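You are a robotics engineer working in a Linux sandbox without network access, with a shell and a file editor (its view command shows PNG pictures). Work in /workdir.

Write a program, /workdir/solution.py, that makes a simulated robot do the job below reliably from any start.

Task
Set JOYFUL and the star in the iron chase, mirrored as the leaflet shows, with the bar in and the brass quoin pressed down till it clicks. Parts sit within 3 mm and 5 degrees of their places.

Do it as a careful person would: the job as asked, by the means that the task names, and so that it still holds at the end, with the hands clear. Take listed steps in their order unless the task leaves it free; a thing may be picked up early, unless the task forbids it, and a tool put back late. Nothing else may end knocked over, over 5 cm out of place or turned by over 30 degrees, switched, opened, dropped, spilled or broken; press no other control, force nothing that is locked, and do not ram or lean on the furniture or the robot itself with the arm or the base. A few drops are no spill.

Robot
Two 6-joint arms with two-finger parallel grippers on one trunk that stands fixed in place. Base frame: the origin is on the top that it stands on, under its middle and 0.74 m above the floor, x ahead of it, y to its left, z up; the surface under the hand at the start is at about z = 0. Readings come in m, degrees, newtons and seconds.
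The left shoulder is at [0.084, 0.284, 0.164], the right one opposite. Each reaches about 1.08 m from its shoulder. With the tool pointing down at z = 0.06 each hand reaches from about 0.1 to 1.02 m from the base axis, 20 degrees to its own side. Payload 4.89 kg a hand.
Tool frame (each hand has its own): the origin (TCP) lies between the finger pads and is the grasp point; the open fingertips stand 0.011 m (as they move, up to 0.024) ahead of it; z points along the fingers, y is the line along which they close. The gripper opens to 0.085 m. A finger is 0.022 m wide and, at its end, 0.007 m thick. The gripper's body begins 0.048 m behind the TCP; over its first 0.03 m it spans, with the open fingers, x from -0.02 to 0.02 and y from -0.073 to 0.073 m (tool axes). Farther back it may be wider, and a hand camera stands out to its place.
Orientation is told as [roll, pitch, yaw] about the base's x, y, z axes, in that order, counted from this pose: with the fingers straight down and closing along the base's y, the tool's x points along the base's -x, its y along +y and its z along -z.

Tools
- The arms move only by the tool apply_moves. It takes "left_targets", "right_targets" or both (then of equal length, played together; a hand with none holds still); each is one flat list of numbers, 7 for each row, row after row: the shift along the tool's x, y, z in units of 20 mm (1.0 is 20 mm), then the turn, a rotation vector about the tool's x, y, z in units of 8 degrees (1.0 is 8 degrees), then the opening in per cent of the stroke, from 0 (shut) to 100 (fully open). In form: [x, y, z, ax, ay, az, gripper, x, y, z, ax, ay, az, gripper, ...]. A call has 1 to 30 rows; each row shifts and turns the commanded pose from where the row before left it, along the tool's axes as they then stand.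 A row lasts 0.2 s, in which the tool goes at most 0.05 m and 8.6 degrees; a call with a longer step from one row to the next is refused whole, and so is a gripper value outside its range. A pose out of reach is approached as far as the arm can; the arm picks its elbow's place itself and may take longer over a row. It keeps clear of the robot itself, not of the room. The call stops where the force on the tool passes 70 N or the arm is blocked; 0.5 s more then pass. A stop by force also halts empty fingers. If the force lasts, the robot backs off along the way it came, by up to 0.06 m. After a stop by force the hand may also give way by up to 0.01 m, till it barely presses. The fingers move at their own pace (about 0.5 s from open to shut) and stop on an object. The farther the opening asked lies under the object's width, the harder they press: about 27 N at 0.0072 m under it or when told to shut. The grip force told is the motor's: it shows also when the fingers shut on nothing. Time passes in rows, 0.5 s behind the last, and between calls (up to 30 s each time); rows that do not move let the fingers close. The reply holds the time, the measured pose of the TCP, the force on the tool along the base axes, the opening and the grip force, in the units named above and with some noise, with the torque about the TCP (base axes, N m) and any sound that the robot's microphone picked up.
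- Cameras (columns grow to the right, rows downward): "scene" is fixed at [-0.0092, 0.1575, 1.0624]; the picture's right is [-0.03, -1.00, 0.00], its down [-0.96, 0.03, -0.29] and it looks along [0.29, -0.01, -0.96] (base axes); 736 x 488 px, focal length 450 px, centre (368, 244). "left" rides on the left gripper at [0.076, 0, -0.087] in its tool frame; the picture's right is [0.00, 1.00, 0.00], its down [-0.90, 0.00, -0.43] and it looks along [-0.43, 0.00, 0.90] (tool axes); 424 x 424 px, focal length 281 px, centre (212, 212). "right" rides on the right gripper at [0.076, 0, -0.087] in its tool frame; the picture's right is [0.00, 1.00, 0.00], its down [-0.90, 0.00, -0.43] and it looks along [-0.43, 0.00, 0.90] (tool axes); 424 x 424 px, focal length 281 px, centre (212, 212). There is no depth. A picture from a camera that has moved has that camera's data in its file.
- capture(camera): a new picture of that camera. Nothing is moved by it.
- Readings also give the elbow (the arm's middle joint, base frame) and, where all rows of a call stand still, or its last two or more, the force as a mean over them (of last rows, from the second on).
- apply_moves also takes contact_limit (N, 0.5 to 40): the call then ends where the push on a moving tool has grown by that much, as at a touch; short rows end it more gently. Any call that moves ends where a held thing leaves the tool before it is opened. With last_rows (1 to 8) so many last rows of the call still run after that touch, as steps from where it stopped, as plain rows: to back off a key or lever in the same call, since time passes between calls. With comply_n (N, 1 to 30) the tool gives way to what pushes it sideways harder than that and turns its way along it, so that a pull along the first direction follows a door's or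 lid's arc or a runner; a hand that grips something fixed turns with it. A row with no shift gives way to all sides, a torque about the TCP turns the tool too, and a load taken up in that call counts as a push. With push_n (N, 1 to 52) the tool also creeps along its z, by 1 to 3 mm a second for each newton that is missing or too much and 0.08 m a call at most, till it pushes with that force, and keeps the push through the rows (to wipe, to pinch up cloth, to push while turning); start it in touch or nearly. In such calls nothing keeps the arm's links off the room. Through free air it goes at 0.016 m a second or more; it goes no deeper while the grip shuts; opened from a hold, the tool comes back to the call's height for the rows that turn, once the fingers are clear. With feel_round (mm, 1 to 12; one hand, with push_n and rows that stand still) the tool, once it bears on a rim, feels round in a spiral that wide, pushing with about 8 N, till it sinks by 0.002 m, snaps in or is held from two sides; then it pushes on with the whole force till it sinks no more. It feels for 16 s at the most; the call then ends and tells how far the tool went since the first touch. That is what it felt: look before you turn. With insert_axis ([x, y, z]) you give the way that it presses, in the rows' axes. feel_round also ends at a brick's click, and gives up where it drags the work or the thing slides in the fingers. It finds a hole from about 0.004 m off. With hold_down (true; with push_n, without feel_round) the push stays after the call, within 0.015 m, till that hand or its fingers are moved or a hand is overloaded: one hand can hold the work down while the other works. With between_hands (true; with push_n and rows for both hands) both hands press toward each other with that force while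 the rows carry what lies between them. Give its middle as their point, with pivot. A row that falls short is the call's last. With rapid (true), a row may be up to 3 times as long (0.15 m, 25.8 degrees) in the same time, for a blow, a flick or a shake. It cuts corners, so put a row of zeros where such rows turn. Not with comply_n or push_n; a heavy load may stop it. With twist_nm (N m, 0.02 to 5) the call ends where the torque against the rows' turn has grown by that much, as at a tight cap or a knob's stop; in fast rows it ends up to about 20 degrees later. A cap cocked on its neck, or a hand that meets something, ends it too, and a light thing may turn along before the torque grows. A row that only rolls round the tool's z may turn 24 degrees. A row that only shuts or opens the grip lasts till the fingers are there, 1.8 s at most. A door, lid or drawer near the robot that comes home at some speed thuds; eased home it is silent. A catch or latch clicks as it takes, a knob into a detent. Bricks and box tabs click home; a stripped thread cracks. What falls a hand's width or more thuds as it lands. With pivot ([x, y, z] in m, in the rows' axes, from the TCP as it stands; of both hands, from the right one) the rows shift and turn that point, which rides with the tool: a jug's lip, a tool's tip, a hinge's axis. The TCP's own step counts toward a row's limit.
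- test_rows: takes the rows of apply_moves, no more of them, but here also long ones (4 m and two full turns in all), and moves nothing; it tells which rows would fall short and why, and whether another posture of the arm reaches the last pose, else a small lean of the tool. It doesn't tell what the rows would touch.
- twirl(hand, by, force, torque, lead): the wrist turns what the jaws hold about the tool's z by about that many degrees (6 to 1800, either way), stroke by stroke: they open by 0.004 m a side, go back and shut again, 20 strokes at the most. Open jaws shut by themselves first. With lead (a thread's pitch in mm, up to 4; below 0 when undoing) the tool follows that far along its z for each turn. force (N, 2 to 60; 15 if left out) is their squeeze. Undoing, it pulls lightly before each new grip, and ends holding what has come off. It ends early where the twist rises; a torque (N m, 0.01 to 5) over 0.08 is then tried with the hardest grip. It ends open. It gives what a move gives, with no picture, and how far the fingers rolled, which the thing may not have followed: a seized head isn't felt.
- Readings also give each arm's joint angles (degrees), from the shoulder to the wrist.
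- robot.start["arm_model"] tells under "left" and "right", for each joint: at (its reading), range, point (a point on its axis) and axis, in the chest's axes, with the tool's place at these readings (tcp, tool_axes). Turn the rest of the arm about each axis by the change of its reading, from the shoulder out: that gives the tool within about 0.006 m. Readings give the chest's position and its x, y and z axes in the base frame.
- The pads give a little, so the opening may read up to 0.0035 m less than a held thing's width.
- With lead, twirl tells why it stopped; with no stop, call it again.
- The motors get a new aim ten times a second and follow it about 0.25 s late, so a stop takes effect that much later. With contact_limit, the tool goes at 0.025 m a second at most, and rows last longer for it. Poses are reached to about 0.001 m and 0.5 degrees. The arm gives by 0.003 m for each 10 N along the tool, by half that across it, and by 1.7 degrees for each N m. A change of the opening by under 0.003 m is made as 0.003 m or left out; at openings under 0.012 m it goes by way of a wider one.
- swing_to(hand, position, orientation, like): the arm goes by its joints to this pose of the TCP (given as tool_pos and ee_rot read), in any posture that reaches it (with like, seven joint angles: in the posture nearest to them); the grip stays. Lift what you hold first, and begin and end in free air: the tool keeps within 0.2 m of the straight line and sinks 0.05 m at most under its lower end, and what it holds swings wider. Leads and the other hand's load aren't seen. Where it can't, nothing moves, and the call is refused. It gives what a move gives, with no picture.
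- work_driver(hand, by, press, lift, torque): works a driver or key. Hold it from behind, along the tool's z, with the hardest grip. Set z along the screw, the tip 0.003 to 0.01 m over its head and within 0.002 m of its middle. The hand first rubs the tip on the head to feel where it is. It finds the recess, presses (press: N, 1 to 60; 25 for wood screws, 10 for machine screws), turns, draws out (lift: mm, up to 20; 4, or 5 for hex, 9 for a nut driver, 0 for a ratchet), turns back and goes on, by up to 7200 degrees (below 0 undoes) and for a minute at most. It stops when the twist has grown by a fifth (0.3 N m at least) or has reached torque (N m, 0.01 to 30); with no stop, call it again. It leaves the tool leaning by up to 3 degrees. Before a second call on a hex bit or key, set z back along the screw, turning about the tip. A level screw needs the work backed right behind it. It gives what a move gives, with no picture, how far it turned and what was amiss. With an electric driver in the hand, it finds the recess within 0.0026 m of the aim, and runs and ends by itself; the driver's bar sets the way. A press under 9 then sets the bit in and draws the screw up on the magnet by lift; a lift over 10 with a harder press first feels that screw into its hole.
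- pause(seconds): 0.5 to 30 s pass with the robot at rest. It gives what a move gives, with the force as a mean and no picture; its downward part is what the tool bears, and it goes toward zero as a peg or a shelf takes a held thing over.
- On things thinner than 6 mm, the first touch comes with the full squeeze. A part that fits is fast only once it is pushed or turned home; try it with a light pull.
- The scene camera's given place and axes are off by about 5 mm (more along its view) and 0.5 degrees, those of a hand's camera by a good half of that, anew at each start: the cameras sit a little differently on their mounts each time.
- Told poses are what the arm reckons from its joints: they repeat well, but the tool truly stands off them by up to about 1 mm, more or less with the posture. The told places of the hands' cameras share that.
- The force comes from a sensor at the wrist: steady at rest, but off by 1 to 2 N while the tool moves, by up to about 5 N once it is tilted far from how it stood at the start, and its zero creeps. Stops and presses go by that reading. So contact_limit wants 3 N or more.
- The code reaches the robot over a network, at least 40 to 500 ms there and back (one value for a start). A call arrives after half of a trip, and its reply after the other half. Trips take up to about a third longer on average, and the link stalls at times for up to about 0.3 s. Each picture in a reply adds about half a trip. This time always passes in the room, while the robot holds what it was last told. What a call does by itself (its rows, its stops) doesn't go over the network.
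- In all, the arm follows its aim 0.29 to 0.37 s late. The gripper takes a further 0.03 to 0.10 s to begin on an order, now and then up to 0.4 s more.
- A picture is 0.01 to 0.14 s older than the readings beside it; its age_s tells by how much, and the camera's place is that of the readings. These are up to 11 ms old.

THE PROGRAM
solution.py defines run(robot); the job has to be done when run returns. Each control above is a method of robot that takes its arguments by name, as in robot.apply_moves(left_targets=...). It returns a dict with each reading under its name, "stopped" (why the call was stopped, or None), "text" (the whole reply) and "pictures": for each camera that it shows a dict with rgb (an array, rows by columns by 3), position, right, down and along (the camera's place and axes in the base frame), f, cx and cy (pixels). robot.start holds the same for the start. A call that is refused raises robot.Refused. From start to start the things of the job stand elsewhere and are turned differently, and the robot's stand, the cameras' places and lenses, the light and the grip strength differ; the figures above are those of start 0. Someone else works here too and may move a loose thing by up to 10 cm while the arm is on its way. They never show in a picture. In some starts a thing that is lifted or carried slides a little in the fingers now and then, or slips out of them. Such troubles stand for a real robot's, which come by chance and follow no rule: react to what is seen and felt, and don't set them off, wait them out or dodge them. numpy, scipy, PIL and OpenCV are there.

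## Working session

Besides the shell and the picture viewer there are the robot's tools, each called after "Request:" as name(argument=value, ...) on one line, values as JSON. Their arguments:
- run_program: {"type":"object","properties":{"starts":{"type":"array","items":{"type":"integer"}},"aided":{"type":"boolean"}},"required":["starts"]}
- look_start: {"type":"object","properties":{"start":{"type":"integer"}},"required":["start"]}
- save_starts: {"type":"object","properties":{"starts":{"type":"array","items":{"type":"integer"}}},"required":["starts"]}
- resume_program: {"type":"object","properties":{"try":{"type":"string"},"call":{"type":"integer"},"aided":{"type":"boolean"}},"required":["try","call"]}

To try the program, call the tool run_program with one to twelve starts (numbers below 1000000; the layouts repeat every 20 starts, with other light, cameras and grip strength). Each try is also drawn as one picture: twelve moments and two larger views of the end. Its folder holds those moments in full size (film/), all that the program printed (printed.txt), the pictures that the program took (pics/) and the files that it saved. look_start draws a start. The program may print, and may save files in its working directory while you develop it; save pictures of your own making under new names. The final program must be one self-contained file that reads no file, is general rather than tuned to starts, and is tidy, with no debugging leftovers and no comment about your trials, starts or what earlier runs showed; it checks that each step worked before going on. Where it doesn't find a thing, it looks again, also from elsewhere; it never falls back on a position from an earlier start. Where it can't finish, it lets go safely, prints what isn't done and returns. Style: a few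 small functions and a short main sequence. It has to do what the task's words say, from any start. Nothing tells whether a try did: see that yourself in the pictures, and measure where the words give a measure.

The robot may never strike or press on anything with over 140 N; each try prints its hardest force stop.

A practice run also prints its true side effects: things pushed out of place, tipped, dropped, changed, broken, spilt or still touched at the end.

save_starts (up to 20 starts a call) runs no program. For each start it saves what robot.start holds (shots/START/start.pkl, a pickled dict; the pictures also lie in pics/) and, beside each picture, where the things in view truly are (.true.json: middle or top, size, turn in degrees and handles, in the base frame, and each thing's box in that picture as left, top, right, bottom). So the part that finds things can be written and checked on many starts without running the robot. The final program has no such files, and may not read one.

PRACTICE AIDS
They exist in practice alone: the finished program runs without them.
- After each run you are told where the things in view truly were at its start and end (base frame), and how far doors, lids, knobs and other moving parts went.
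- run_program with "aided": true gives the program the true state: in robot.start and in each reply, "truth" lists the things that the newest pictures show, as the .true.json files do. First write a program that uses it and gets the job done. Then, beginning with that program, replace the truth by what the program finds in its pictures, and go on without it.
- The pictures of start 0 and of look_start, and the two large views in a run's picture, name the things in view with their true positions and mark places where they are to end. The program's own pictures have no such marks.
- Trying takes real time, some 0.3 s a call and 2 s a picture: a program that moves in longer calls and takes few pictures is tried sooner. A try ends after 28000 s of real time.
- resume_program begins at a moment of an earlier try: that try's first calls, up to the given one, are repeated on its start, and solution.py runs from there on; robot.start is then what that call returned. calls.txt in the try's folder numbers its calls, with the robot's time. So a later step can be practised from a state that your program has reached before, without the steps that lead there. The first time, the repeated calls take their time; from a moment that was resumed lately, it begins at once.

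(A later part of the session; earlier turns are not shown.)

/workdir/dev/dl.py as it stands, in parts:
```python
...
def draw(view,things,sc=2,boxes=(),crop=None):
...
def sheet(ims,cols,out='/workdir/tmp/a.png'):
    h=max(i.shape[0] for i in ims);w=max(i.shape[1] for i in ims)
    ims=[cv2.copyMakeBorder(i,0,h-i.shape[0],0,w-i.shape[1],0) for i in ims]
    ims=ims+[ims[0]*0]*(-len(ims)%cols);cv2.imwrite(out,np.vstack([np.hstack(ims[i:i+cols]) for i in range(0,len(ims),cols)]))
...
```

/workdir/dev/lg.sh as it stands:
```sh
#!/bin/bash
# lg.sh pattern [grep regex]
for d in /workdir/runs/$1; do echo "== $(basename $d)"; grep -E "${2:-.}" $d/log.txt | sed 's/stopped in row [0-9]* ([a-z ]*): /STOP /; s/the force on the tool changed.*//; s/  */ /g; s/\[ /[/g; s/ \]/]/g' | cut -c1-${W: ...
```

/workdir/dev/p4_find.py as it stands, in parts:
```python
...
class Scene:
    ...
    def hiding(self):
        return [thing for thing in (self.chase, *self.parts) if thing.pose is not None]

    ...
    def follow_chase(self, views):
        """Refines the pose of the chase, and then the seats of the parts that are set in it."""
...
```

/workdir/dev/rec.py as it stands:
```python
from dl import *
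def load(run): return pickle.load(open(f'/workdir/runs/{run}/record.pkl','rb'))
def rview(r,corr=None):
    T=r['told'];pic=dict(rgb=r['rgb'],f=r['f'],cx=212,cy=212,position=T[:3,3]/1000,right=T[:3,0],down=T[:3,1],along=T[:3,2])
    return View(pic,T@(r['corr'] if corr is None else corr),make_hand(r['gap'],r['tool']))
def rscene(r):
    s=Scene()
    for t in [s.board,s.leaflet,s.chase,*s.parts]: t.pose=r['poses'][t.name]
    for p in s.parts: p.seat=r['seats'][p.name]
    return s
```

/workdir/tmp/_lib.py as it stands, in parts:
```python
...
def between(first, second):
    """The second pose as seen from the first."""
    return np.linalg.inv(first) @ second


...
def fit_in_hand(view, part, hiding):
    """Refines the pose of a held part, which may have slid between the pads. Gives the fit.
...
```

Request:
run_program(starts=[300,301,302,303,304,305,306,307,308,309,310,311])

```text
start 300: the program ran to its end; ended at 601 s after 405 calls; force stops 0; side effects: none; picture: runs/033_start300/film.png
truly, at the start (base frame, m): letter j block middle [0.296, 0.043, 0.02], turned 55.0 degrees; letter o block middle [0.399, -0.26, 0.016], turned -177.0 degrees; letter y block middle [0.138, 0.179, 0.018], turned -121.0 degrees; letter f block middle [0.249, -0.22, 0.02], turned -99.0 degrees; letter u block middle [0.265, 0.2, 0.02], turned -113.0 degrees; letter l block middle [0.364, 0.115, 0.02], turned -70.0 degrees; star block middle [0.28, 0.115, 0.02], turned -60.0 degrees; spacing bar middle [0.353, -0.025, 0.017], turned -90.0 degrees; brass quoin middle [0.319, -0.088, 0.019], turned 83.0 degrees; greeting in type leaflet middle [0.54, 0.027, 0.133], turned -94.0 degrees; envelope pack middle [0.57, 0.465, 0.01], turned -83.0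 degrees; letterpress board middle [0.265, -0.025, 0.004], turned -90.0 degrees; iron chase middle [0.215, -0.025, 0.017], turned -90.0 degrees
truly, at the end (base frame, m): letter j block middle [0.234, -0.107, 0.025], turned -90.0 degrees; letter o block middle [0.234, -0.083, 0.025], turned -90.0 degrees; letter y block middle [0.234, -0.055, 0.025], turned -90.0 degrees; letter f block middle [0.234, -0.03, 0.025], turned -90.0 degrees; letter u block middle [0.234, -0.005, 0.025], turned -90.0 degrees; letter l block middle [0.233, 0.019, 0.025], turned -90.0 degrees; star block middle [0.233, 0.047, 0.025], turned -90.0 degrees; spacing bar middle [0.208, -0.026, 0.022], turned -90.0 degrees; brass quoin middle [0.19, -0.025, 0.024], turned 90.0 degrees; jute twine middle [0.58, -0.455, 0.037], turned 90.0 degrees
Setback: the bar does not lie on the floor.
Setback: bar had to be slid along.
Done: all is set and the quoin is home.

start 301: the program ran to its end; ended at 680 s after 442 calls; force stops 0; side effects: none; picture: runs/033_start301/film.png
truly, at the start (base frame, m): letter j block middle [0.366, 0.07, 0.02], turned 32.0 degrees; letter o block middle [0.227, -0.286, 0.02], turned -90.0 degrees; letter y block middle [0.139, 0.092, 0.018], turned -123.0 degrees; letter f block middle [0.322, -0.321, 0.02], turned 59.0 degrees; letter u block middle [0.135, 0.029, 0.017], turned 80.0 degrees; letter l block middle [0.362, -0.242, 0.02], turned 66.0 degrees; star block middle [0.308, 0.01, 0.02], turned 107.0 degrees; spacing bar middle [0.329, -0.125, 0.017], turned -61.0 degrees; brass quoin middle [0.358, 0.01, 0.019], turned 80.0 degrees; greeting in type leaflet middle [0.538, -0.1, 0.133], turned -95.0 degrees; envelope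 pack middle [0.57, 0.365, 0.01], turned -83.0 degrees; letterpress board middle [0.265, -0.125, 0.004], turned -90.0 degrees; iron chase middle [0.215, -0.125, 0.017], turned -90.0 degrees; jute twine middle [0.58, -0.555, 0.037], turned 90.0 degrees
truly, at the end (base frame, m): letter j block middle [0.233, -0.206, 0.025], turned -90.0 degrees; letter o block middle [0.233, -0.182, 0.025], turned -90.0 degrees; letter y block middle [0.233, -0.154, 0.025], turned -90.0 degrees; letter f block middle [0.233, -0.129, 0.025], turned -90.0 degrees; letter u block middle [0.233, -0.104, 0.025], turned -90.0 degrees; letter l block middle [0.233, -0.079, 0.025], turned -90.0 degrees; star block middle [0.233, -0.052, 0.025], turned -90.0 degrees; spacing bar middle [0.208, -0.125, 0.022], turned -90.0 degrees; brass quoin middle [0.19, -0.125, 0.024], turned 90.0 degrees; greeting in type leaflet middle [0.538, -0.1, 0.133], turned -95.0 degrees; envelope pack middle [0.57, 0.365, 0.01], turned -83.0 degrees
Setback: bar does not sit in its place.
Setback: bar had to be slid along.
Done: all is set and the quoin is home.

start 302: the program ran to its end; ended at 603 s after 348 calls; force stops 0; side effects: none; picture: runs/033_start302/film.png
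truly, at the start (base frame, m): letter j block middle [0.431, -0.001, 0.02], turned 72.0 degrees; letter o block middle [0.184, -0.226, 0.017], turned -90.0 degrees; letter y block middle [0.222, 0.14, 0.02], turned -101.0 degrees; letter f block middle [0.325, -0.24, 0.02], turned -10.0 degrees; letter u block middle [0.403, 0.246, 0.017], turned 31.0 degrees; letter l block middle [0.382, -0.236, 0.02], turned 68.0 degrees; star block middle [0.42, -0.151, 0.02], turned -56.0 degrees; spacing bar middle [0.363, -0.014, 0.017], turned -104.0 degrees; brass quoin middle [0.313, -0.189, 0.019], turned 174.0 degrees; greeting in type leaflet middle [0.606, 0.02, 0.133], turned -88.0 degrees; envelope pack middle [0.62, 0.465, 0.01], turned -83.0 degrees; letterpress board middle [0.315, -0.025, 0.004], turned -90.0 degrees; jute twine middle [0.63, -0.455, 0.037], turned 90.0 degrees; iron chase middle [0.265, -0.025, 0.017], turned -90.0 degrees
truly, at the end (base frame, m): letter j block middle [0.283, -0.107, 0.025], turned -90.0 degrees; letter o block middle [0.283, -0.083, 0.025], turned -90.0 degrees; letter y block middle [0.283, -0.055, 0.025], turned -90.0 degrees; letter f block middle [0.283, -0.03, 0.025], turned -90.0 degrees; letter u block middle [0.284, -0.005, 0.025], turned -90.0 degrees; letter l block middle [0.284, 0.019, 0.025], turned -90.0 degrees; star block middle [0.284, 0.047, 0.025], turned -90.0 degrees; spacing bar middle [0.258, -0.025, 0.022], turned -90.0 degrees; brass quoin middle [0.24, -0.025, 0.024], turned -90.0 degrees
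Done: all is set and the quoin is home.

start 303: the program ran to its end; ended at 680 s after 448 calls; force stops 0; side effects: none; picture: runs/033_start303/film.png
truly, at the start (base frame, m): letter j block middle [0.274, 0.106, 0.02], turned 106.0 degrees; letter o block middle [0.201, 0.064, 0.02], turned -163.0 degrees; letter y block middle [0.352, 0.183, 0.02], turned 30.0 degrees; letter f block middle [0.266, -0.243, 0.02], turned -121.0 degrees; letter u block middle [0.295, 0.182, 0.02], turned 47.0 degrees; letter l block middle [0.362, -0.2, 0.02], turned -128.0 degrees; star block middle [0.371, 0.078, 0.02], turned -180.0 degrees; spacing bar middle [0.394, -0.059, 0.014], turned 97.0 degrees; brass quoin middle [0.301, -0.075, 0.019], turned -90.0 degrees; greeting in type leaflet middle [0.548, -0.01, 0.133], turned -90.0 degrees; envelope pack middle [0.57, 0.415, 0.01], turned -83.0 degrees; letterpress board middle [0.265, -0.075, 0.004], turned -90.0 degrees
truly, at the end (base frame, m): letter o block middle [0.233, -0.132, 0.025], turned 90.0 degrees; letter f block middle [0.233, -0.08, 0.025], turned -90.0 degrees; letter l block middle [0.233, -0.03, 0.025], turned -90.0 degrees; star block middle [0.233, -0.003, 0.025], turned -90.0 degrees; spacing bar middle [0.208, -0.075, 0.022], turned 90.0 degrees; brass quoin middle [0.19, -0.075, 0.024], turned -90.0 degrees
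Setback: the bar does not lie on the floor.
Setback: bar had to be slid along.
Done: all is set and the quoin is home.

start 304: the program ran to its end; ended at 659 s after 398 calls; force stops 0; side effects: none; picture: runs/033_start304/film.png
truly, at the start (base frame, m): letter j block middle [0.426, -0.014, 0.02], turned 169.0 degrees; letter o block middle [0.209, -0.01, 0.02], turned -29.0 degrees; letter y block middle [0.335, 0.078, 0.02], turned 175.0 degrees; letter f block middle [0.344, -0.229, 0.02], turned -74.0 degrees; letter u block middle [0.246, 0.067, 0.02], turned 2.0 degrees; letter l block middle [0.377, -0.3, 0.02], turned -10.0 degrees; star block middle [0.305, -0.005, 0.02], turned 67.0 degrees; spacing bar middle [0.403, -0.175, 0.017], turned -90.0 degrees; brass quoin middle [0.357, -0.104, 0.019], turned -62.0 degrees; greeting in type leaflet middle [0.583, -0.164, 0.133], turned -89.0 degrees; envelope pack middle [0.62, 0.315, 0.01], turned -83.0 degrees; letterpress board middle [0.315, -0.175, 0.004], turned -90.0 degrees; iron chase middle [0.265, -0.175, 0.017], turned -90.0 degrees
truly, at the end (base frame, m): letter j block middle [0.283, -0.257, 0.025], turned -90.0 degrees; letter o block middle [0.283, -0.232, 0.025], turned -90.0 degrees; letter y block middle [0.283, -0.204, 0.025], turned -90.0 degrees; letter f block middle [0.284, -0.18, 0.025], turned -90.0 degrees; letter u block middle [0.284, -0.155, 0.025], turned -90.0 degrees; letter l block middle [0.284, -0.13, 0.025], turned -90.0 degrees; star block middle [0.284, -0.103, 0.025], turned -90.0 degrees; spacing bar middle [0.259, -0.175, 0.022], turned -90.0 degrees; brass quoin middle [0.24, -0.175, 0.024], turned -90.0 degrees; greeting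 in type leaflet middle [0.583, -0.164, 0.133], turned -89.0 degrees; envelope pack middle [0.62, 0.315, 0.01], turned -83.0 degrees
Setback: the bar does not lie on the floor.
Setback: bar had to be slid along.
Done: all is set and the quoin is home.

start 305: the program ran to its end; ended at 780 s after 460 calls; force stops 0; side effects: none; picture: runs/033_start305/film.png
truly, at the start (base frame, m): letter j block middle [0.397, 0.162, 0.02], turned -135.0 degrees; letter o block middle [0.221, -0.246, 0.02], turned 83.0 degrees; letter y block middle [0.256, 0.149, 0.02], turned 147.0 degrees; letter f block middle [0.302, -0.241, 0.02], turned 125.0 degrees; letter u block middle [0.365, 0.23, 0.02], turned -9.0 degrees; letter l block middle [0.346, -0.099, 0.02], turned -30.0 degrees; star block middle [0.345, 0.062, 0.02], turned 96.0 degrees; spacing bar middle [0.403, -0.025, 0.017], turned -90.0 degrees; brass quoin middle [0.351, -0.025, 0.019], turned -90.0 degrees; greeting in type leaflet middle [0.579, 0.043, 0.133], turned -90.0 degrees; envelope pack middle [0.62, 0.465, 0.01], turned -83.0 degrees; letterpress board middle [0.315, -0.025, 0.004], turned -90.0 degrees; iron chase middle [0.265, -0.025, 0.017], turned -90.0 degrees
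truly, at the end (base frame, m): letter j block middle [0.284, -0.107, 0.025], turned -90.0 degrees; letter o block middle [0.284, -0.083, 0.025], turned 90.0 degrees; letter y block middle [0.284, -0.055, 0.025], turned -90.0 degrees; letter f block middle [0.284, -0.03, 0.025], turned -90.0 degrees; letter u block middle [0.284, -0.005, 0.025], turned -90.0 degrees; letter l block middle [0.284, 0.019, 0.025], turned -90.0 degrees; star block middle [0.284, 0.047, 0.025], turned -90.0 degrees; spacing bar middle [0.259, -0.026, 0.022], turned 90.0 degrees; brass quoin middle [0.24, -0.025, 0.024], turned -90.0 degrees; greeting in type leaflet middle [0.579, 0.043, 0.133], turned -90.0 degrees
Setback: bar does not sit in its place.
Setback: bar had to be slid along.
Setback: bar cannot be made out in the fingers.
Done: all is set and the quoin is home.

start 306: the program ran to its end; ended at 694 s after 439 calls; force stops 0; side effects: none; picture: runs/033_start306/film.png
truly, at the start (base frame, m): letter j block middle [0.254, 0.077, 0.02], turned 162.0 degrees; letter o block middle [0.116, -0.261, 0.02], turned -14.0 degrees; letter y block middle [0.232, 0.163, 0.02], turned -35.0 degrees; letter f block middle [0.344, -0.29, 0.017], turned 86.0 degrees; letter u block middle [0.14, 0.171, 0.02], turned -132.0 degrees; letter l block middle [0.254, -0.233, 0.02], turned -155.0 degrees; star block middle [0.25, 0.01, 0.02], turned -93.0 degrees; spacing bar middle [0.303, -0.075, 0.017], turned -90.0 degrees; brass quoin middle [0.251, -0.075, 0.019], turned -90.0 degrees; greeting in type leaflet middle [0.483, 0.053, 0.133], turned -94.0 degrees; envelope pack middle [0.52, 0.415, 0.01], turned -83.0 degrees; letterpress board middle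 [0.215, -0.075, 0.004], turned -90.0 degrees
truly, at the end (base frame, m): letter j block middle [0.184, -0.16, 0.025], turned -89.0 degrees; letter o block middle [0.184, -0.136, 0.025], turned -89.0 degrees; letter y block middle [0.184, -0.108, 0.025], turned -89.0 degrees; letter f block middle [0.184, -0.084, 0.025], turned -89.0 degrees; letter u block middle [0.183, -0.058, 0.025], turned -89.0 degrees; letter l block middle [0.183, -0.034, 0.025], turned -89.0 degrees; star block middle [0.183, -0.007, 0.025], turned -89.0 degrees; spacing bar middle [0.159, -0.079, 0.022], turned -89.0 degrees; brass quoin middle [0.14, -0.08, 0.024], turned -89.0 degrees; greeting in type leaflet middle [0.483, 0.053, 0.133], turned -94.0 degrees
Setback: bar does not sit in its place.
Setback: bar had to be slid along.
Done: all is set and the quoin is home.

start 307: the program ran to its end; ended at 512 s after 347 calls; force stops 0; side effects: none; picture: runs/033_start307/film.png
truly, at the start (base frame, m): letter j block middle [0.353, -0.021, 0.02], turned -129.0 degrees; letter o block middle [0.316, -0.346, 0.017], turned -137.0 degrees; letter y block middle [0.208, 0.071, 0.02], turned -74.0 degrees; letter f block middle [0.322, -0.236, 0.02], turned 85.0 degrees; letter u block middle [0.197, 0.179, 0.02], turned 46.0 degrees; letter l block middle [0.42, -0.236, 0.02], turned -167.0 degrees; star block middle [0.384, 0.077, 0.02], turned -134.0 degrees; spacing bar middle [0.403, -0.075, 0.017], turned -90.0 degrees; brass quoin middle [0.343, -0.11, 0.019], turned -107.0 degrees; greeting in type leaflet middle [0.577, -0.072, 0.133], turned -87.0 degrees; envelope pack middle [0.62, 0.415, 0.01], turned -83.0 degrees; letterpress board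 middle [0.315, -0.075, 0.004], turned -90.0 degrees; iron chase middle [0.265, -0.075, 0.017], turned -90.0 degrees; jute twine middle [0.63, -0.505, 0.037], turned 90.0 degrees
truly, at the end (base frame, m): letter j block middle [0.284, -0.157, 0.025], turned -90.0 degrees; letter o block middle [0.284, -0.133, 0.025], turned -90.0 degrees; letter y block middle [0.284, -0.105, 0.025], turned -90.0 degrees; letter f block middle [0.284, -0.08, 0.025], turned -90.0 degrees; letter u block middle [0.284, -0.055, 0.025], turned -90.0 degrees; letter l block middle [0.284, -0.03, 0.025], turned -90.0 degrees; star block middle [0.284, -0.003, 0.025], turned -90.0 degrees; spacing bar middle [0.258, -0.076, 0.022], turned -90.0 degrees; brass quoin middle [0.24, -0.075, 0.024], turned -90.0 degrees; greeting in type leaflet middle [0.577, -0.072, 0.133], turned -87.0 degrees
Done: all is set and the quoin is home.

start 308: the program ran to its end; ended at 610 s after 390 calls; force stops 0; side effects: none; picture: runs/033_start308/film.png
truly, at the start (base frame, m): letter j block middle [0.302, 0.183, 0.02], turned -110.0 degrees; letter o block middle [0.394, -0.284, 0.02], turned -40.0 degrees; letter y block middle [0.276, 0.134, 0.02], turned -120.0 degrees; letter f block middle [0.298, -0.162, 0.02], turned 157.0 degrees; letter u block middle [0.188, 0.212, 0.018], turned -84.0 degrees; letter l block middle [0.361, -0.083, 0.02], turned -114.0 degrees; star block middle [0.392, 0.127, 0.02], turned 135.0 degrees; spacing bar middle [0.403, -0.025, 0.017], turned -90.0 degrees; brass quoin middle [0.327, 0.126, 0.019], turned -82.0 degrees; greeting in type leaflet middle [0.596, -0.087, 0.133], turned -95.0 degrees; letterpress board middle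 [0.315, -0.025, 0.004], turned -90.0 degrees; iron chase middle [0.265, -0.025, 0.017], turned -90.0 degrees; envelope pack middle [0.62, 0.465, 0.01], turned -83.0 degrees
truly, at the end (base frame, m): letter j block middle [0.284, -0.107, 0.025], turned -90.0 degrees; letter o block middle [0.284, -0.082, 0.025], turned -90.0 degrees; letter y block middle [0.284, -0.054, 0.025], turned -90.0 degrees; letter f block middle [0.284, -0.03, 0.025], turned -90.0 degrees; letter u block middle [0.284, -0.004, 0.025], turned -90.0 degrees; letter l block middle [0.284, 0.02, 0.025], turned -90.0 degrees; star block middle [0.284, 0.047, 0.025], turned -90.0 degrees; spacing bar middle [0.259, -0.025, 0.022], turned -90.0 degrees; brass quoin middle [0.24, -0.025, 0.024], turned -90.0 degrees; greeting in type leaflet middle [0.596, -0.087, 0.133], turned -95.0 degrees
Setback: Y does not lie where it was seen.
Done: all is set and the quoin is home.

start 309: the program ran to its end; ended at 712 s after 403 calls; force stops 0; side effects: none; picture: runs/033_start309/film.png
truly, at the start (base frame, m): letter j block middle [0.427, 0.063, 0.02], turned 37.0 degrees; letter o block middle [0.27, -0.294, 0.02], turned 76.0 degrees; letter y block middle [0.245, 0.058, 0.02], turned 96.0 degrees; letter f block middle [0.34, -0.309, 0.02], turned -24.0 degrees; letter u block middle [0.204, 0.131, 0.02], turned -165.0 degrees; letter l block middle [0.445, -0.255, 0.017], turned -37.0 degrees; star block middle [0.301, 0.091, 0.02], turned 105.0 degrees; spacing bar middle [0.403, -0.125, 0.017], turned -90.0 degrees; brass quoin middle [0.354, -0.151, 0.019], turned 136.0 degrees; greeting in type leaflet middle [0.591, -0.103, 0.133], turned -87.0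 degrees; letterpress board middle [0.315, -0.125, 0.004], turned -90.0 degrees; iron chase middle [0.265, -0.125, 0.017], turned -90.0 degrees; envelope pack middle [0.62, 0.365, 0.01], turned -83.0 degrees; jute twine middle [0.63, -0.555, 0.037], turned 90.0 degrees
truly, at the end (base frame, m): letter j block middle [0.283, -0.207, 0.025], turned -90.0 degrees; letter o block middle [0.283, -0.183, 0.025], turned 90.0 degrees; letter y block middle [0.283, -0.155, 0.025], turned -90.0 degrees; letter f block middle [0.283, -0.13, 0.025], turned -90.0 degrees; letter u block middle [0.283, -0.105, 0.025], turned -90.0 degrees; letter l block middle [0.283, -0.081, 0.025], turned -90.0 degrees; star block middle [0.283, -0.053, 0.025], turned -90.0 degrees; spacing bar middle [0.258, -0.126, 0.022], turned -90.0 degrees; brass quoin middle [0.24, -0.125, 0.024], turned 90.0 degrees; greeting in type leaflet middle [0.591, -0.103, 0.133], turned -87.0 degrees; envelope pack middle [0.62, 0.365, 0.01], turned -83.0 degrees
Setback: the bar does not lie on the floor.
Setback: bar had to be slid along.
Done: all is set and the quoin is home.

start 310: the program ran to its end; ended at 708 s after 452 calls; force stops 0; side effects: none; picture: runs/033_start310/film.png
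truly, at the start (base frame, m): letter j block middle [0.463, -0.021, 0.009], turned -90.0 degrees; letter o block middle [0.223, -0.423, 0.02], turned 6.0 degrees; letter y block middle [0.207, 0.002, 0.02], turned -67.0 degrees; letter f block middle [0.325, -0.325, 0.02], turned -170.0 degrees; letter u block middle [0.337, 0.076, 0.02], turned -178.0 degrees; letter l block middle [0.419, -0.379, 0.02], turned -120.0 degrees; star block middle [0.302, 0.015, 0.02], turned -136.0 degrees; spacing bar middle [0.403, -0.175, 0.017], turned -90.0 degrees; brass quoin middle [0.349, -0.093, 0.019], turned 88.0 degrees; greeting in type leaflet middle [0.589, -0.164, 0.133], turned -84.0 degrees; envelope pack middle [0.62, 0.315, 0.01], turned -83.0 degrees; letterpress board middle [0.315, -0.175, 0.004], turned -90.0 degrees; iron chase middle [0.265, -0.175, 0.017], turned -90.0 degrees; jute twine middle [0.63, -0.605, 0.037], turned 90.0 degrees
truly, at the end (base frame, m): letter j block middle [0.283, -0.257, 0.025], turned -90.0 degrees; letter o block middle [0.283, -0.233, 0.025], turned 90.0 degrees; letter y block middle [0.283, -0.205, 0.025], turned -90.0 degrees; letter f block middle [0.283, -0.18, 0.025], turned -90.0 degrees; letter u block middle [0.283, -0.155, 0.025], turned -90.0 degrees; letter l block middle [0.283, -0.13, 0.025], turned -90.0 degrees; star block middle [0.283, -0.103, 0.025], turned -90.0 degrees; spacing bar middle [0.258, -0.175, 0.022], turned -90.0 degrees; brass quoin middle [0.24, -0.175, 0.024], turned 90.0 degrees; greeting in type leaflet middle [0.589, -0.164, 0.133], turned -84.0 degrees; envelope pack middle [0.62, 0.315, 0.01], turned -83.0 degrees
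Setback: bar does not sit in its place.
Setback: bar had to be slid along.
Done: all is set and the quoin is home.

start 311: the program ran to its end; ended at 757 s after 485 calls; force stops 0; side effects: none; picture: runs/033_start311/film.png
truly, at the start (base frame, m): letter j block middle [0.296, 0.127, 0.02], turned -16.0 degrees; letter o block middle [0.383, -0.307, 0.02], turned -164.0 degrees; letter y block middle [0.245, 0.07, 0.02], turned 80.0 degrees; letter f block middle [0.457, -0.28, 0.012], turned -142.0 degrees; letter u block middle [0.237, 0.155, 0.02], turned -21.0 degrees; letter l block middle [0.326, -0.244, 0.02], turned 177.0 degrees; star block middle [0.359, 0.052, 0.02], turned -65.0 degrees; spacing bar middle [0.447, 0.016, 0.009], turned -92.0 degrees; brass quoin middle [0.351, -0.075, 0.019], turned -90.0 degrees; greeting in type leaflet middle [0.586, -0.107, 0.133], turned -95.0 degrees; envelope pack middle [0.62, 0.415, 0.01], turned -83.0 degrees; letterpress board middle [0.315, -0.075, 0.004], turned -90.0 degrees; iron chase middle [0.265, -0.075, 0.017], turned -90.0 degrees; jute twine middle [0.63, -0.505, 0.037], turned 90.0 degrees
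truly, at the end (base frame, m): letter j block middle [0.283, -0.156, 0.025], turned -90.0 degrees; letter o block middle [0.283, -0.132, 0.025], turned -90.0 degrees; letter y block middle [0.283, -0.104, 0.025], turned -90.0 degrees; letter f block middle [0.283, -0.08, 0.025], turned -90.0 degrees; letter u block middle [0.283, -0.054, 0.025], turned -90.0 degrees; letter l block middle [0.283, -0.03, 0.025], turned -90.0 degrees; star block middle [0.283, -0.003, 0.025], turned -90.0 degrees; spacing bar middle [0.258, -0.074, 0.022], turned -90.0 degrees; brass quoin middle [0.24, -0.075, 0.024], turned -90.0 degrees; greeting in type leaflet middle [0.586, -0.107, 0.133], turned -95.0 degrees
Setback: J does not lie where it was seen.
Setback: bar does not sit in its place.
Setback: bar had to be slid along.
Done: all is set and the quoin is home.
```

```bash
cd /workdir/dev; W=150 ./lg.sh '033_*' 'GREMLIN|feel|drag|TROUBLE|SEAT bar|in hand bar|found bar.*(True|/[3-9] )' | sed 's/free [0-9.]* \[.*//'
```

```text
== 033_start300
 381 GREMLIN blind 8
 387 in hand bar fit 0.90 moved [0.3 -0.03 -0.36] [-0. -0.09 -0.05]
 423 SEAT bar fit 0.77 score 0.77 57 [-2.03 6.12 -0.] 
 423 GREMLIN inspect would have caught it
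 432 feel False [0.1 -0.67 3.69] 0.19999999999999996
 435 TROUBLE the bar does not lie on the floor 
 453 found bar 0.72 [208. -19. 28.] 0/5 False
 461 drag bar [0.01 -9.2 0.] True
 493 dragged [0.74 -9.37 -14.58] [1.8 3.1 5.7]
 493 TROUBLE bar had to be slid along 
 511 found bar 0.80 [208. -26. 23.] 0/0 True
 531 SEAT bar fit 0.93 score 0.93 57 [-0.35 -0.49 -0.] 
 537 feel True [-0.27 -0.24 -0.11] -0.10000000000000003
 614 SEAT bar fit 0.87 score 0.87 136 [-0.4 -0.53 0.] 
== 033_start301
 490 GREMLIN lay -30
 498 in hand bar fit 0.95 moved [0.14 -0.03 -1.22] [0. 0.13 -0.04]
 530 SEAT bar fit 0.96 score 0.96 42 [-1.98 -28.58 0.] 
 530 TROUBLE bar does not sit in its place 
 546 found bar 0.65 [210. -154. 30.] -0/4 False
 553 drag bar [-0.04 32.67 -0.] True
 584 dragged [0.7 32.48 -13.98] [-2.6 -3.7 8.]
 584 TROUBLE bar had to be slid along 
 603 found bar 0.85 [210. -124. 23.] -0/0 True
 626 SEAT bar fit 0.78 score 0.78 57 [-0.33 -0.79 0.] 
 632 feel True [1.03 0.09 0.67] -0.7000000000000001
 740 SEAT bar fit 0.90 score 0.90 135 [-0.18 -0.25 -0.] 
== 033_start302
 425 GREMLIN hold -5
 445 in hand bar fit 0.93 moved [4.91 0. -1.21] [0. 0.11 -0.01]
 455 in hand bar fit 1.04 moved [0.02 -0.01 -0.01] [-0. 0.01 -0.01]
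 495 SEAT bar fit 0.77 score 0.77 57 [-0.24 -0.59 0.] 
 502 feel True [-0.23 -0.5 0.06] 0.09999999999999998
 582 SEAT bar fit 0.80 score 0.80 150 [-0.17 0.13 0.] 
== 033_start303
 429 drag bar None False
 456 in hand bar fit 0.53 moved [-0.2 -0.02 -1.13] [-0. 1.15 -0.03]
 476 GREMLIN blind -13
 484 in hand bar fit 0.91 moved [0. 0.01 -0.32] [0. -0.22 0.01]
 513 SEAT bar fit 0.58 score 0.58 80 [-2. -12.23 0.] 
 513 GREMLIN inspect would have caught it
 519 feel False [0.17 0.5 3.57] 1.0
 522 TROUBLE the bar does not lie on the floor 
 537 found bar 0.73 [208. -89. 30.] -0/6 False
 544 drag bar [0. 16.08 -0.] True
 570 dragged [-0.39 13.92 -17.34] [-1.4 -2. 3.7]
 570 TROUBLE bar had to be slid along 
 587 found bar 0.89 [209. -75. 23.] -0/0 True
 610 SEAT bar fit 0.81 score 0.81 57 [-0.28 0.06 0.] 
 619 feel True [-0.44 -0.02 0.56] -0.09999999999999998
 702 SEAT bar fit 0.89 score 0.89 136 [-0.27 0.41 0.] 
== 033_start304
 413 GREMLIN blind -3
 420 in hand bar fit 0.92 moved [0.02 -0.01 -0.31] [0. -0.19 0.01]
 462 SEAT bar fit 0.61 score 0.61 76 [-1.97 -4.65 0.] 
 462 GREMLIN inspect would have caught it
 470 feel False [-0.34 0.21 3.78] 0.7
 474 TROUBLE the bar does not lie on the floor 
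 494 found bar 0.74 [258. -179. 29.] 0/6 False
 504 drag bar [0.01 6.58 0.] True
 519 dragged [-0.25 2.62 -14.13] [0.9 -0.7 0.7]
 519 TROUBLE bar had to be slid along 
 538 found bar 0.79 [258. -175. 23.] 0/0 True
 562 SEAT bar fit 0.85 score 0.85 57 [-0.24 -0.11 0.] 
 570 feel True [0.37 0.48 0.87] 0.5
 652 SEAT bar fit 0.80 score 0.80 142 [-0.27 0.72 0.] 
== 033_start305
 419 GREMLIN lay 50
 427 in hand bar fit 0.95 moved [-0.29 -0.01 -0.06] [-0. -0.06 -0.02]
 461 SEAT bar fit 0.63 score 0.63 71 [-2.36 48.29 0.] 
 461 TROUBLE bar does not sit in its place 
 479 found bar 0.76 [259. 23. 31.] -0/5 False
 488 drag bar [-0.16 -51.94 -0.] True
 522 dragged [-0.92 -52.48 -15.] [-0.8 2.2 3.2]
 522 TROUBLE bar had to be slid along 
 542 found bar 0.84 [259. 23. 31.] 0/7 False
 568 found bar 1.03 [259. 23. 31.] 0/6 False
 585 in hand bar fit 0.33 moved [0.58 0.01 0.01] [0. 0.01 -0.]
 585 TROUBLE bar cannot be made out in the fingers 
 663 in hand bar fit 0.89 moved [-0.43 -0.04 -0.] [-0. -0.01 -0.04]
 670 in hand bar fit 1.03 moved [-0.03 -0.01 -0.01] [-0. 0.01 -0.01]
 711 SEAT bar fit 0.84 score 0.84 57 [-0.32 -0.85 0.] 
 718 feel True [-0.34 -0.35 -0.33] -0.2
 801 SEAT bar fit 0.80 score 0.80 152 [-0.23 -0.48 0.] 
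== 033_start306
 477 GREMLIN hold 13
 484 GREMLIN hold 13
 498 in hand bar fit 0.77 moved [10.9 0.05 -4.06] [0. 1.03 0.05]
 506 in hand bar fit 0.97 moved [0.03 0. 0.01] [0. -0.02 0.01]
 514 in hand bar fit 0.62 moved [6.13 -0.02 0.] [-0. -1.69 -0.03]
 531 in hand bar fit 0.85 moved [-11.62 0.04 3.1] [0. -1.01 0.04]
 572 SEAT bar fit 0.60 score 0.60 77 [-1.93 -5.02 0.] 
 572 TROUBLE bar does not sit in its place 
 589 found bar 0.69 [158. -84. 30.] 0/6 False
 598 drag bar [-0.07 7.04 0.] True
 630 dragged [-0.27 5.04 -16.99] [-2.2 -2.4 6.]
 630 TROUBLE bar had to be slid along 
 651 found bar 0.84 [158. -79. 23.] 1/0 True
 685 SEAT bar fit 0.80 score 0.80 57 [-0.33 -0.03 0.] 
 693 feel True [-0.02 -0.08 0.16] 0.8
 772 SEAT bar fit 0.77 score 0.77 145 [-0.37 0.67 0.] 
== 033_start307
 380 GREMLIN hold 3
 394 in hand bar fit 1.01 moved [-3.03 -0.01 -0.05] [-0. -0.06 -0.01]
 400 in hand bar fit 1.02 moved [-0.01 -0.01 -0.03] [-0. -0.03 -0.01]
 442 SEAT bar fit 0.97 score 0.97 57 [-0.36 -0.55 0.] 
 449 feel True [0.28 0.51 0.38] -0.09999999999999998
 527 SEAT bar fit 0.86 score 0.86 135 [-0.32 -0.38 0.] 
== 033_start308
 154 TROUBLE Y does not lie where it was seen 
 448 GREMLIN hold -25
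 453 GREMLIN hold -25
 466 in hand bar fit 0.82 moved [24.23 -0.04 -0.72] [-0. 0.75 -0.04]
 476 in hand bar fit 1.04 moved [0.02 0. 0.] [0. -0. 0.]
 513 SEAT bar fit 0.88 score 0.88 57 [-0.35 0.03 0.] 
 520 feel True [0.45 -0.04 0.59] 0.7
 597 SEAT bar fit 0.81 score 0.81 151 [-0.13 0.29 0.] 
== 033_start309
 443 GREMLIN lay 3
 451 in hand bar fit 1.01 moved [-0.08 -0.01 -0.1] [-0. -0.11 -0.01]
 487 SEAT bar fit 0.74 score 0.74 57 [-1.54 -0.85 0.] 
 495 feel False [0.19 -0.19 4.37] 0.7
 497 TROUBLE the bar does not lie on the floor 
 516 found bar 0.79 [258. -122. 29.] -0/6 False
 523 drag bar [0.01 -6.18 0.] True
 554 dragged [0.48 -4.51 -16.09] [-0.2 1.1 4.9]
 554 TROUBLE bar had to be slid along 
 574 found bar 0.90 [259. -126. 23.] 0/0 True
 599 SEAT bar fit 0.82 score 0.82 57 [-0.26 -0.94 0.] 
 606 feel True [0.03 0.24 0.46] -0.19999999999999996
 705 SEAT bar fit 0.89 score 0.89 149 [-0.43 -0.48 0.] 
== 033_start310
 513 GREMLIN lay 13
 520 in hand bar fit 0.92 moved [-0.18 0.02 -1.03] [0. -0.17 0.02]
 556 SEAT bar fit 0.71 score 0.71 45 [-1.86 11.97 0.] 
 556 TROUBLE bar does not sit in its place 
 575 found bar 0.72 [259. -162. 29.] 0/5 False
 581 drag bar [-0.01 -16.21 0.] True
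 615 dragged [0.04 -13.48 -16.14] [-1.9 -1. 6.]
 615 TROUBLE bar had to be slid along 
 633 found bar 0.88 [259. -176. 23.] -0/0 True
 659 SEAT bar fit 0.78 score 0.78 57 [-0.36 -0.74 0.] 
 671 feel True [0.38 0.35 0.25] -0.3
 751 SEAT bar fit 0.93 score 0.93 133 [-0.21 -0.14 0.] 
== 033_start311
 84 TROUBLE J does not lie where it was seen 
 587 GREMLIN lay -6
 596 in hand bar fit 0.97 moved [-0.01 0.02 -0.09] [0. -0.1 0.02]
 625 SEAT bar fit 0.64 score 0.64 69 [-1.75 -6.73 0.] 
 625 TROUBLE bar does not sit in its place 
 645 found bar 0.53 [257. -78. 28.] -1/9 False
 667 drag bar [0.07 8.23 0.] True
 694 dragged [-1.22 9.46 -17.28] [0.2 -2.7 3.9]
 694 TROUBLE bar had to be slid along 
 713 found bar 0.53 [258. -72. 23.] -0/0 True
 738 SEAT bar fit 0.88 score 0.88 57 [-0.22 0.33 0.] 
 744 feel True [-0.64 -0.15 0.19] -0.39999999999999997
 823 SEAT bar fit 0.48 score 0.48 151 [-0.11 0.31 0.] 
 824 SEAT bar fit 0.48 score 0.48 151 [-0.11 0.31 0.] 
```

```bash
cd /workdir/dev; export OMP_NUM_THREADS=1; W=170 ./lg.sh '033_start306' | awk '$1>=470 && $1<=573' | grep -v "steer\|align"; ./lg.sh '033_start305' 'LOOK' | awk '$1>=560 && $1<=590'; ./lg.sh '033_start311' 'LOOK' | tail -16 | tr '\n' ' '; ./lg.sh '033_start303' 'LOOK' | awk '$1>=430 && $1<=460'
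```

```text
 477 LOOK 42 pick
 477 found bar 0.99 [303. -76. 18.] 0/0 False
 477 GREMLIN hold 13
 483 LOOK 43 pick
 484 found bar 1.08 [303. -75. 18.] -0/0 False
 484 GREMLIN hold 13
 484 pick bar rolls 0 right hold [2.5 0. 28.72] lean 15 open 28 moved [0.22 1.47 0.01] [-0. 0. -0.06]
 489 gap 14.1 14.0
 497 LOOK 44 measure
 498 chase fit 0.71 325 [165.44 -75.55 13.51] -0.24
 498 fits [0.39 0.77 0.35 0.54 0.71 0.52 0.41 0.18 0.64 0.23 0.55 0.77 0.47 0.32 0.23] free [10.9 0.05 -4.06]
 498 in hand bar fit 0.77 moved [10.9 0.05 -4.06] [0. 1.03 0.05]
 504 sink 26.7 [-13.85 -0.15 26.33] F [-0.9 -1.1 0.6]
 505 LOOK 45 measure
 506 chase fit 0.72 310 [165.4 -75.81 13.51] -0.26
 506 fits [0.97 0.93 0.53 0.76 0.87 0.5 0.3 0.9 0.7 0.44 0.81 0.92 0.42 0.43 0.23] free [0.29 0.01 0.16]
 506 in hand bar fit 0.97 moved [0.03 0. 0.01] [0. -0.02 0.01]
 511 SHORT [-2.11 -1.92 -3.8] [0. -0.5 1.4] STOP 
 511 sink 16.7 [-14.03 0.48 21.07] F [0. -0.5 1.4]
 514 LOOK 46 measure
 514 chase fit 0.66 306 [165.23 -75.64 13.51] -0.22
 514 fits [0.54 0.62 0.37 0.52 0.58 0.26 0.24 0.15 0.54 0.28 0.55 0.6 0.23 0.33 0.35] free [6.13 -0.02 0.]
 514 in hand bar fit 0.62 moved [6.13 -0.02 0.] [-0. -1.69 -0.03]
 525 sink 16.7 [-14.13 0.98 17.78] F [0.2 -2.3 5.2]
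 528 SHORT [-0.44 -0.68 -4.04] [-1.4 -1.6 2.1] STOP 
 528 sink 13.7 [-13.99 0.83 15.97] F [-1.4 -1.6 2.1]
 531 LOOK 47 measure
 531 chase fit 0.67 300 [165.08 -75.51 13.51] -0.22
 531 fits [0.69 0.52 0.62 0.78 0.9 0.42 0.35 0.17 0.51 0.56 0.82 0.85 0.48 0.38 0.33] free [58.24 0.05 -15.17]
 531 in hand bar fit 0.85 moved [-11.62 0.04 3.1] [0. -1.01 0.04]
 541 sink 16.7 [-12.98 -0.51 17.18] F [1. -0.2 4.3]
 544 sink 13.7 [-12.98 -0.17 14.38] F [-0.4 -1.4 6.4]
 547 SHORT [-1.39 -2.36 -4.44] [-0.4 -1. 2.5] STOP 
 547 sink 10.2 [-12.9 -0.02 14.4] F [-0.4 -1. 2.5]
 555 LOOK 48 close_up
 556 chase fit 0.68 535 [164.82 -79.42 13.52] 0.46
 565 squeeze bar 59.7 [4. -2.6 0.6] 15.7
 571 LOOK 49 inspect
 572 chase fit 0.74 536 [164.73 -79.92 13.52] 0.56
 572 SEAT bar fit 0.60 score 0.60 77 [-1.93 -5.02 0.] free 0.72 [-1.37 -4.68 2.55] 1.0
 572 TROUBLE bar does not sit in its place 
 568 LOOK 50 pick
 585 LOOK 51 measure
 625 LOOK 56 inspect  634 LOOK 57 look_down  638 LOOK 58 look_down  643 LOOK 59 look_down  703 LOOK 60 look_down  708 LOOK 61 look_down  712 LOOK 62 look_down  725 LOOK 63 close_up  738 LOOK 64 inspect  753 LOOK 65 pick  765 LOOK 66 measure  772 LOOK 67 measure  795 LOOK 68 inspect  816 LOOK 69 look_down  819 LOOK 70 look_down  822 LOOK 71 look_down  443 LOOK 44 pick
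 455 LOOK 45 measure
```

```bash
cd /workdir/dev; export OMP_NUM_THREADS=1; cat > w19.py <<'E'
from rec import *
ims=[]
for a in sys.argv[1:]:
    run,k=a.split(':');R=load(run);r=R[int(k)];v=rview(r);s=rscene(r);p=s.parts[7]
    if r['held']:
        p.pose=r['tool']@r['hold'];s.follow_chase([v]);f=fit_in_hand(v,p,s.hiding());print(a,f,between(r['tool'],p.pose)[:3,3],r['hold'][:3,3])
    elif p.seat is None: p.pose=R[int(k)+1]['poses']['bar']
    ims.append(cv2.resize(draw(v,[q for q in s.parts if q.pose is not None and q.name=='bar'],sc=2),(600,600),interpolation=cv2.INTER_AREA))
sheet(ims,3)
E
python w19.py 033_start306:44 033_start306:46 033_start306:47 033_start305:51 033_start311:70 033_start303:45
```

```text
033_start306:44 0.7719672209324683 [13.35  0.05 24.53] [ 2.46  0.   28.6 ]
033_start306:46 0.6184876030564321 [19.52  0.03 24.54] [13.38  0.06 24.54]
033_start306:47 0.8520746199371787 [ 7.9   0.07 27.64] [19.52  0.03 24.54]
033_start305:51 0.3279769406814087 [38.81  0.01 37.33] [38.22  0.   37.32]
033_start303:45 0.5286809730573288 [-0.11 -0.02 24.37] [ 0.1  0.  25.5]
```

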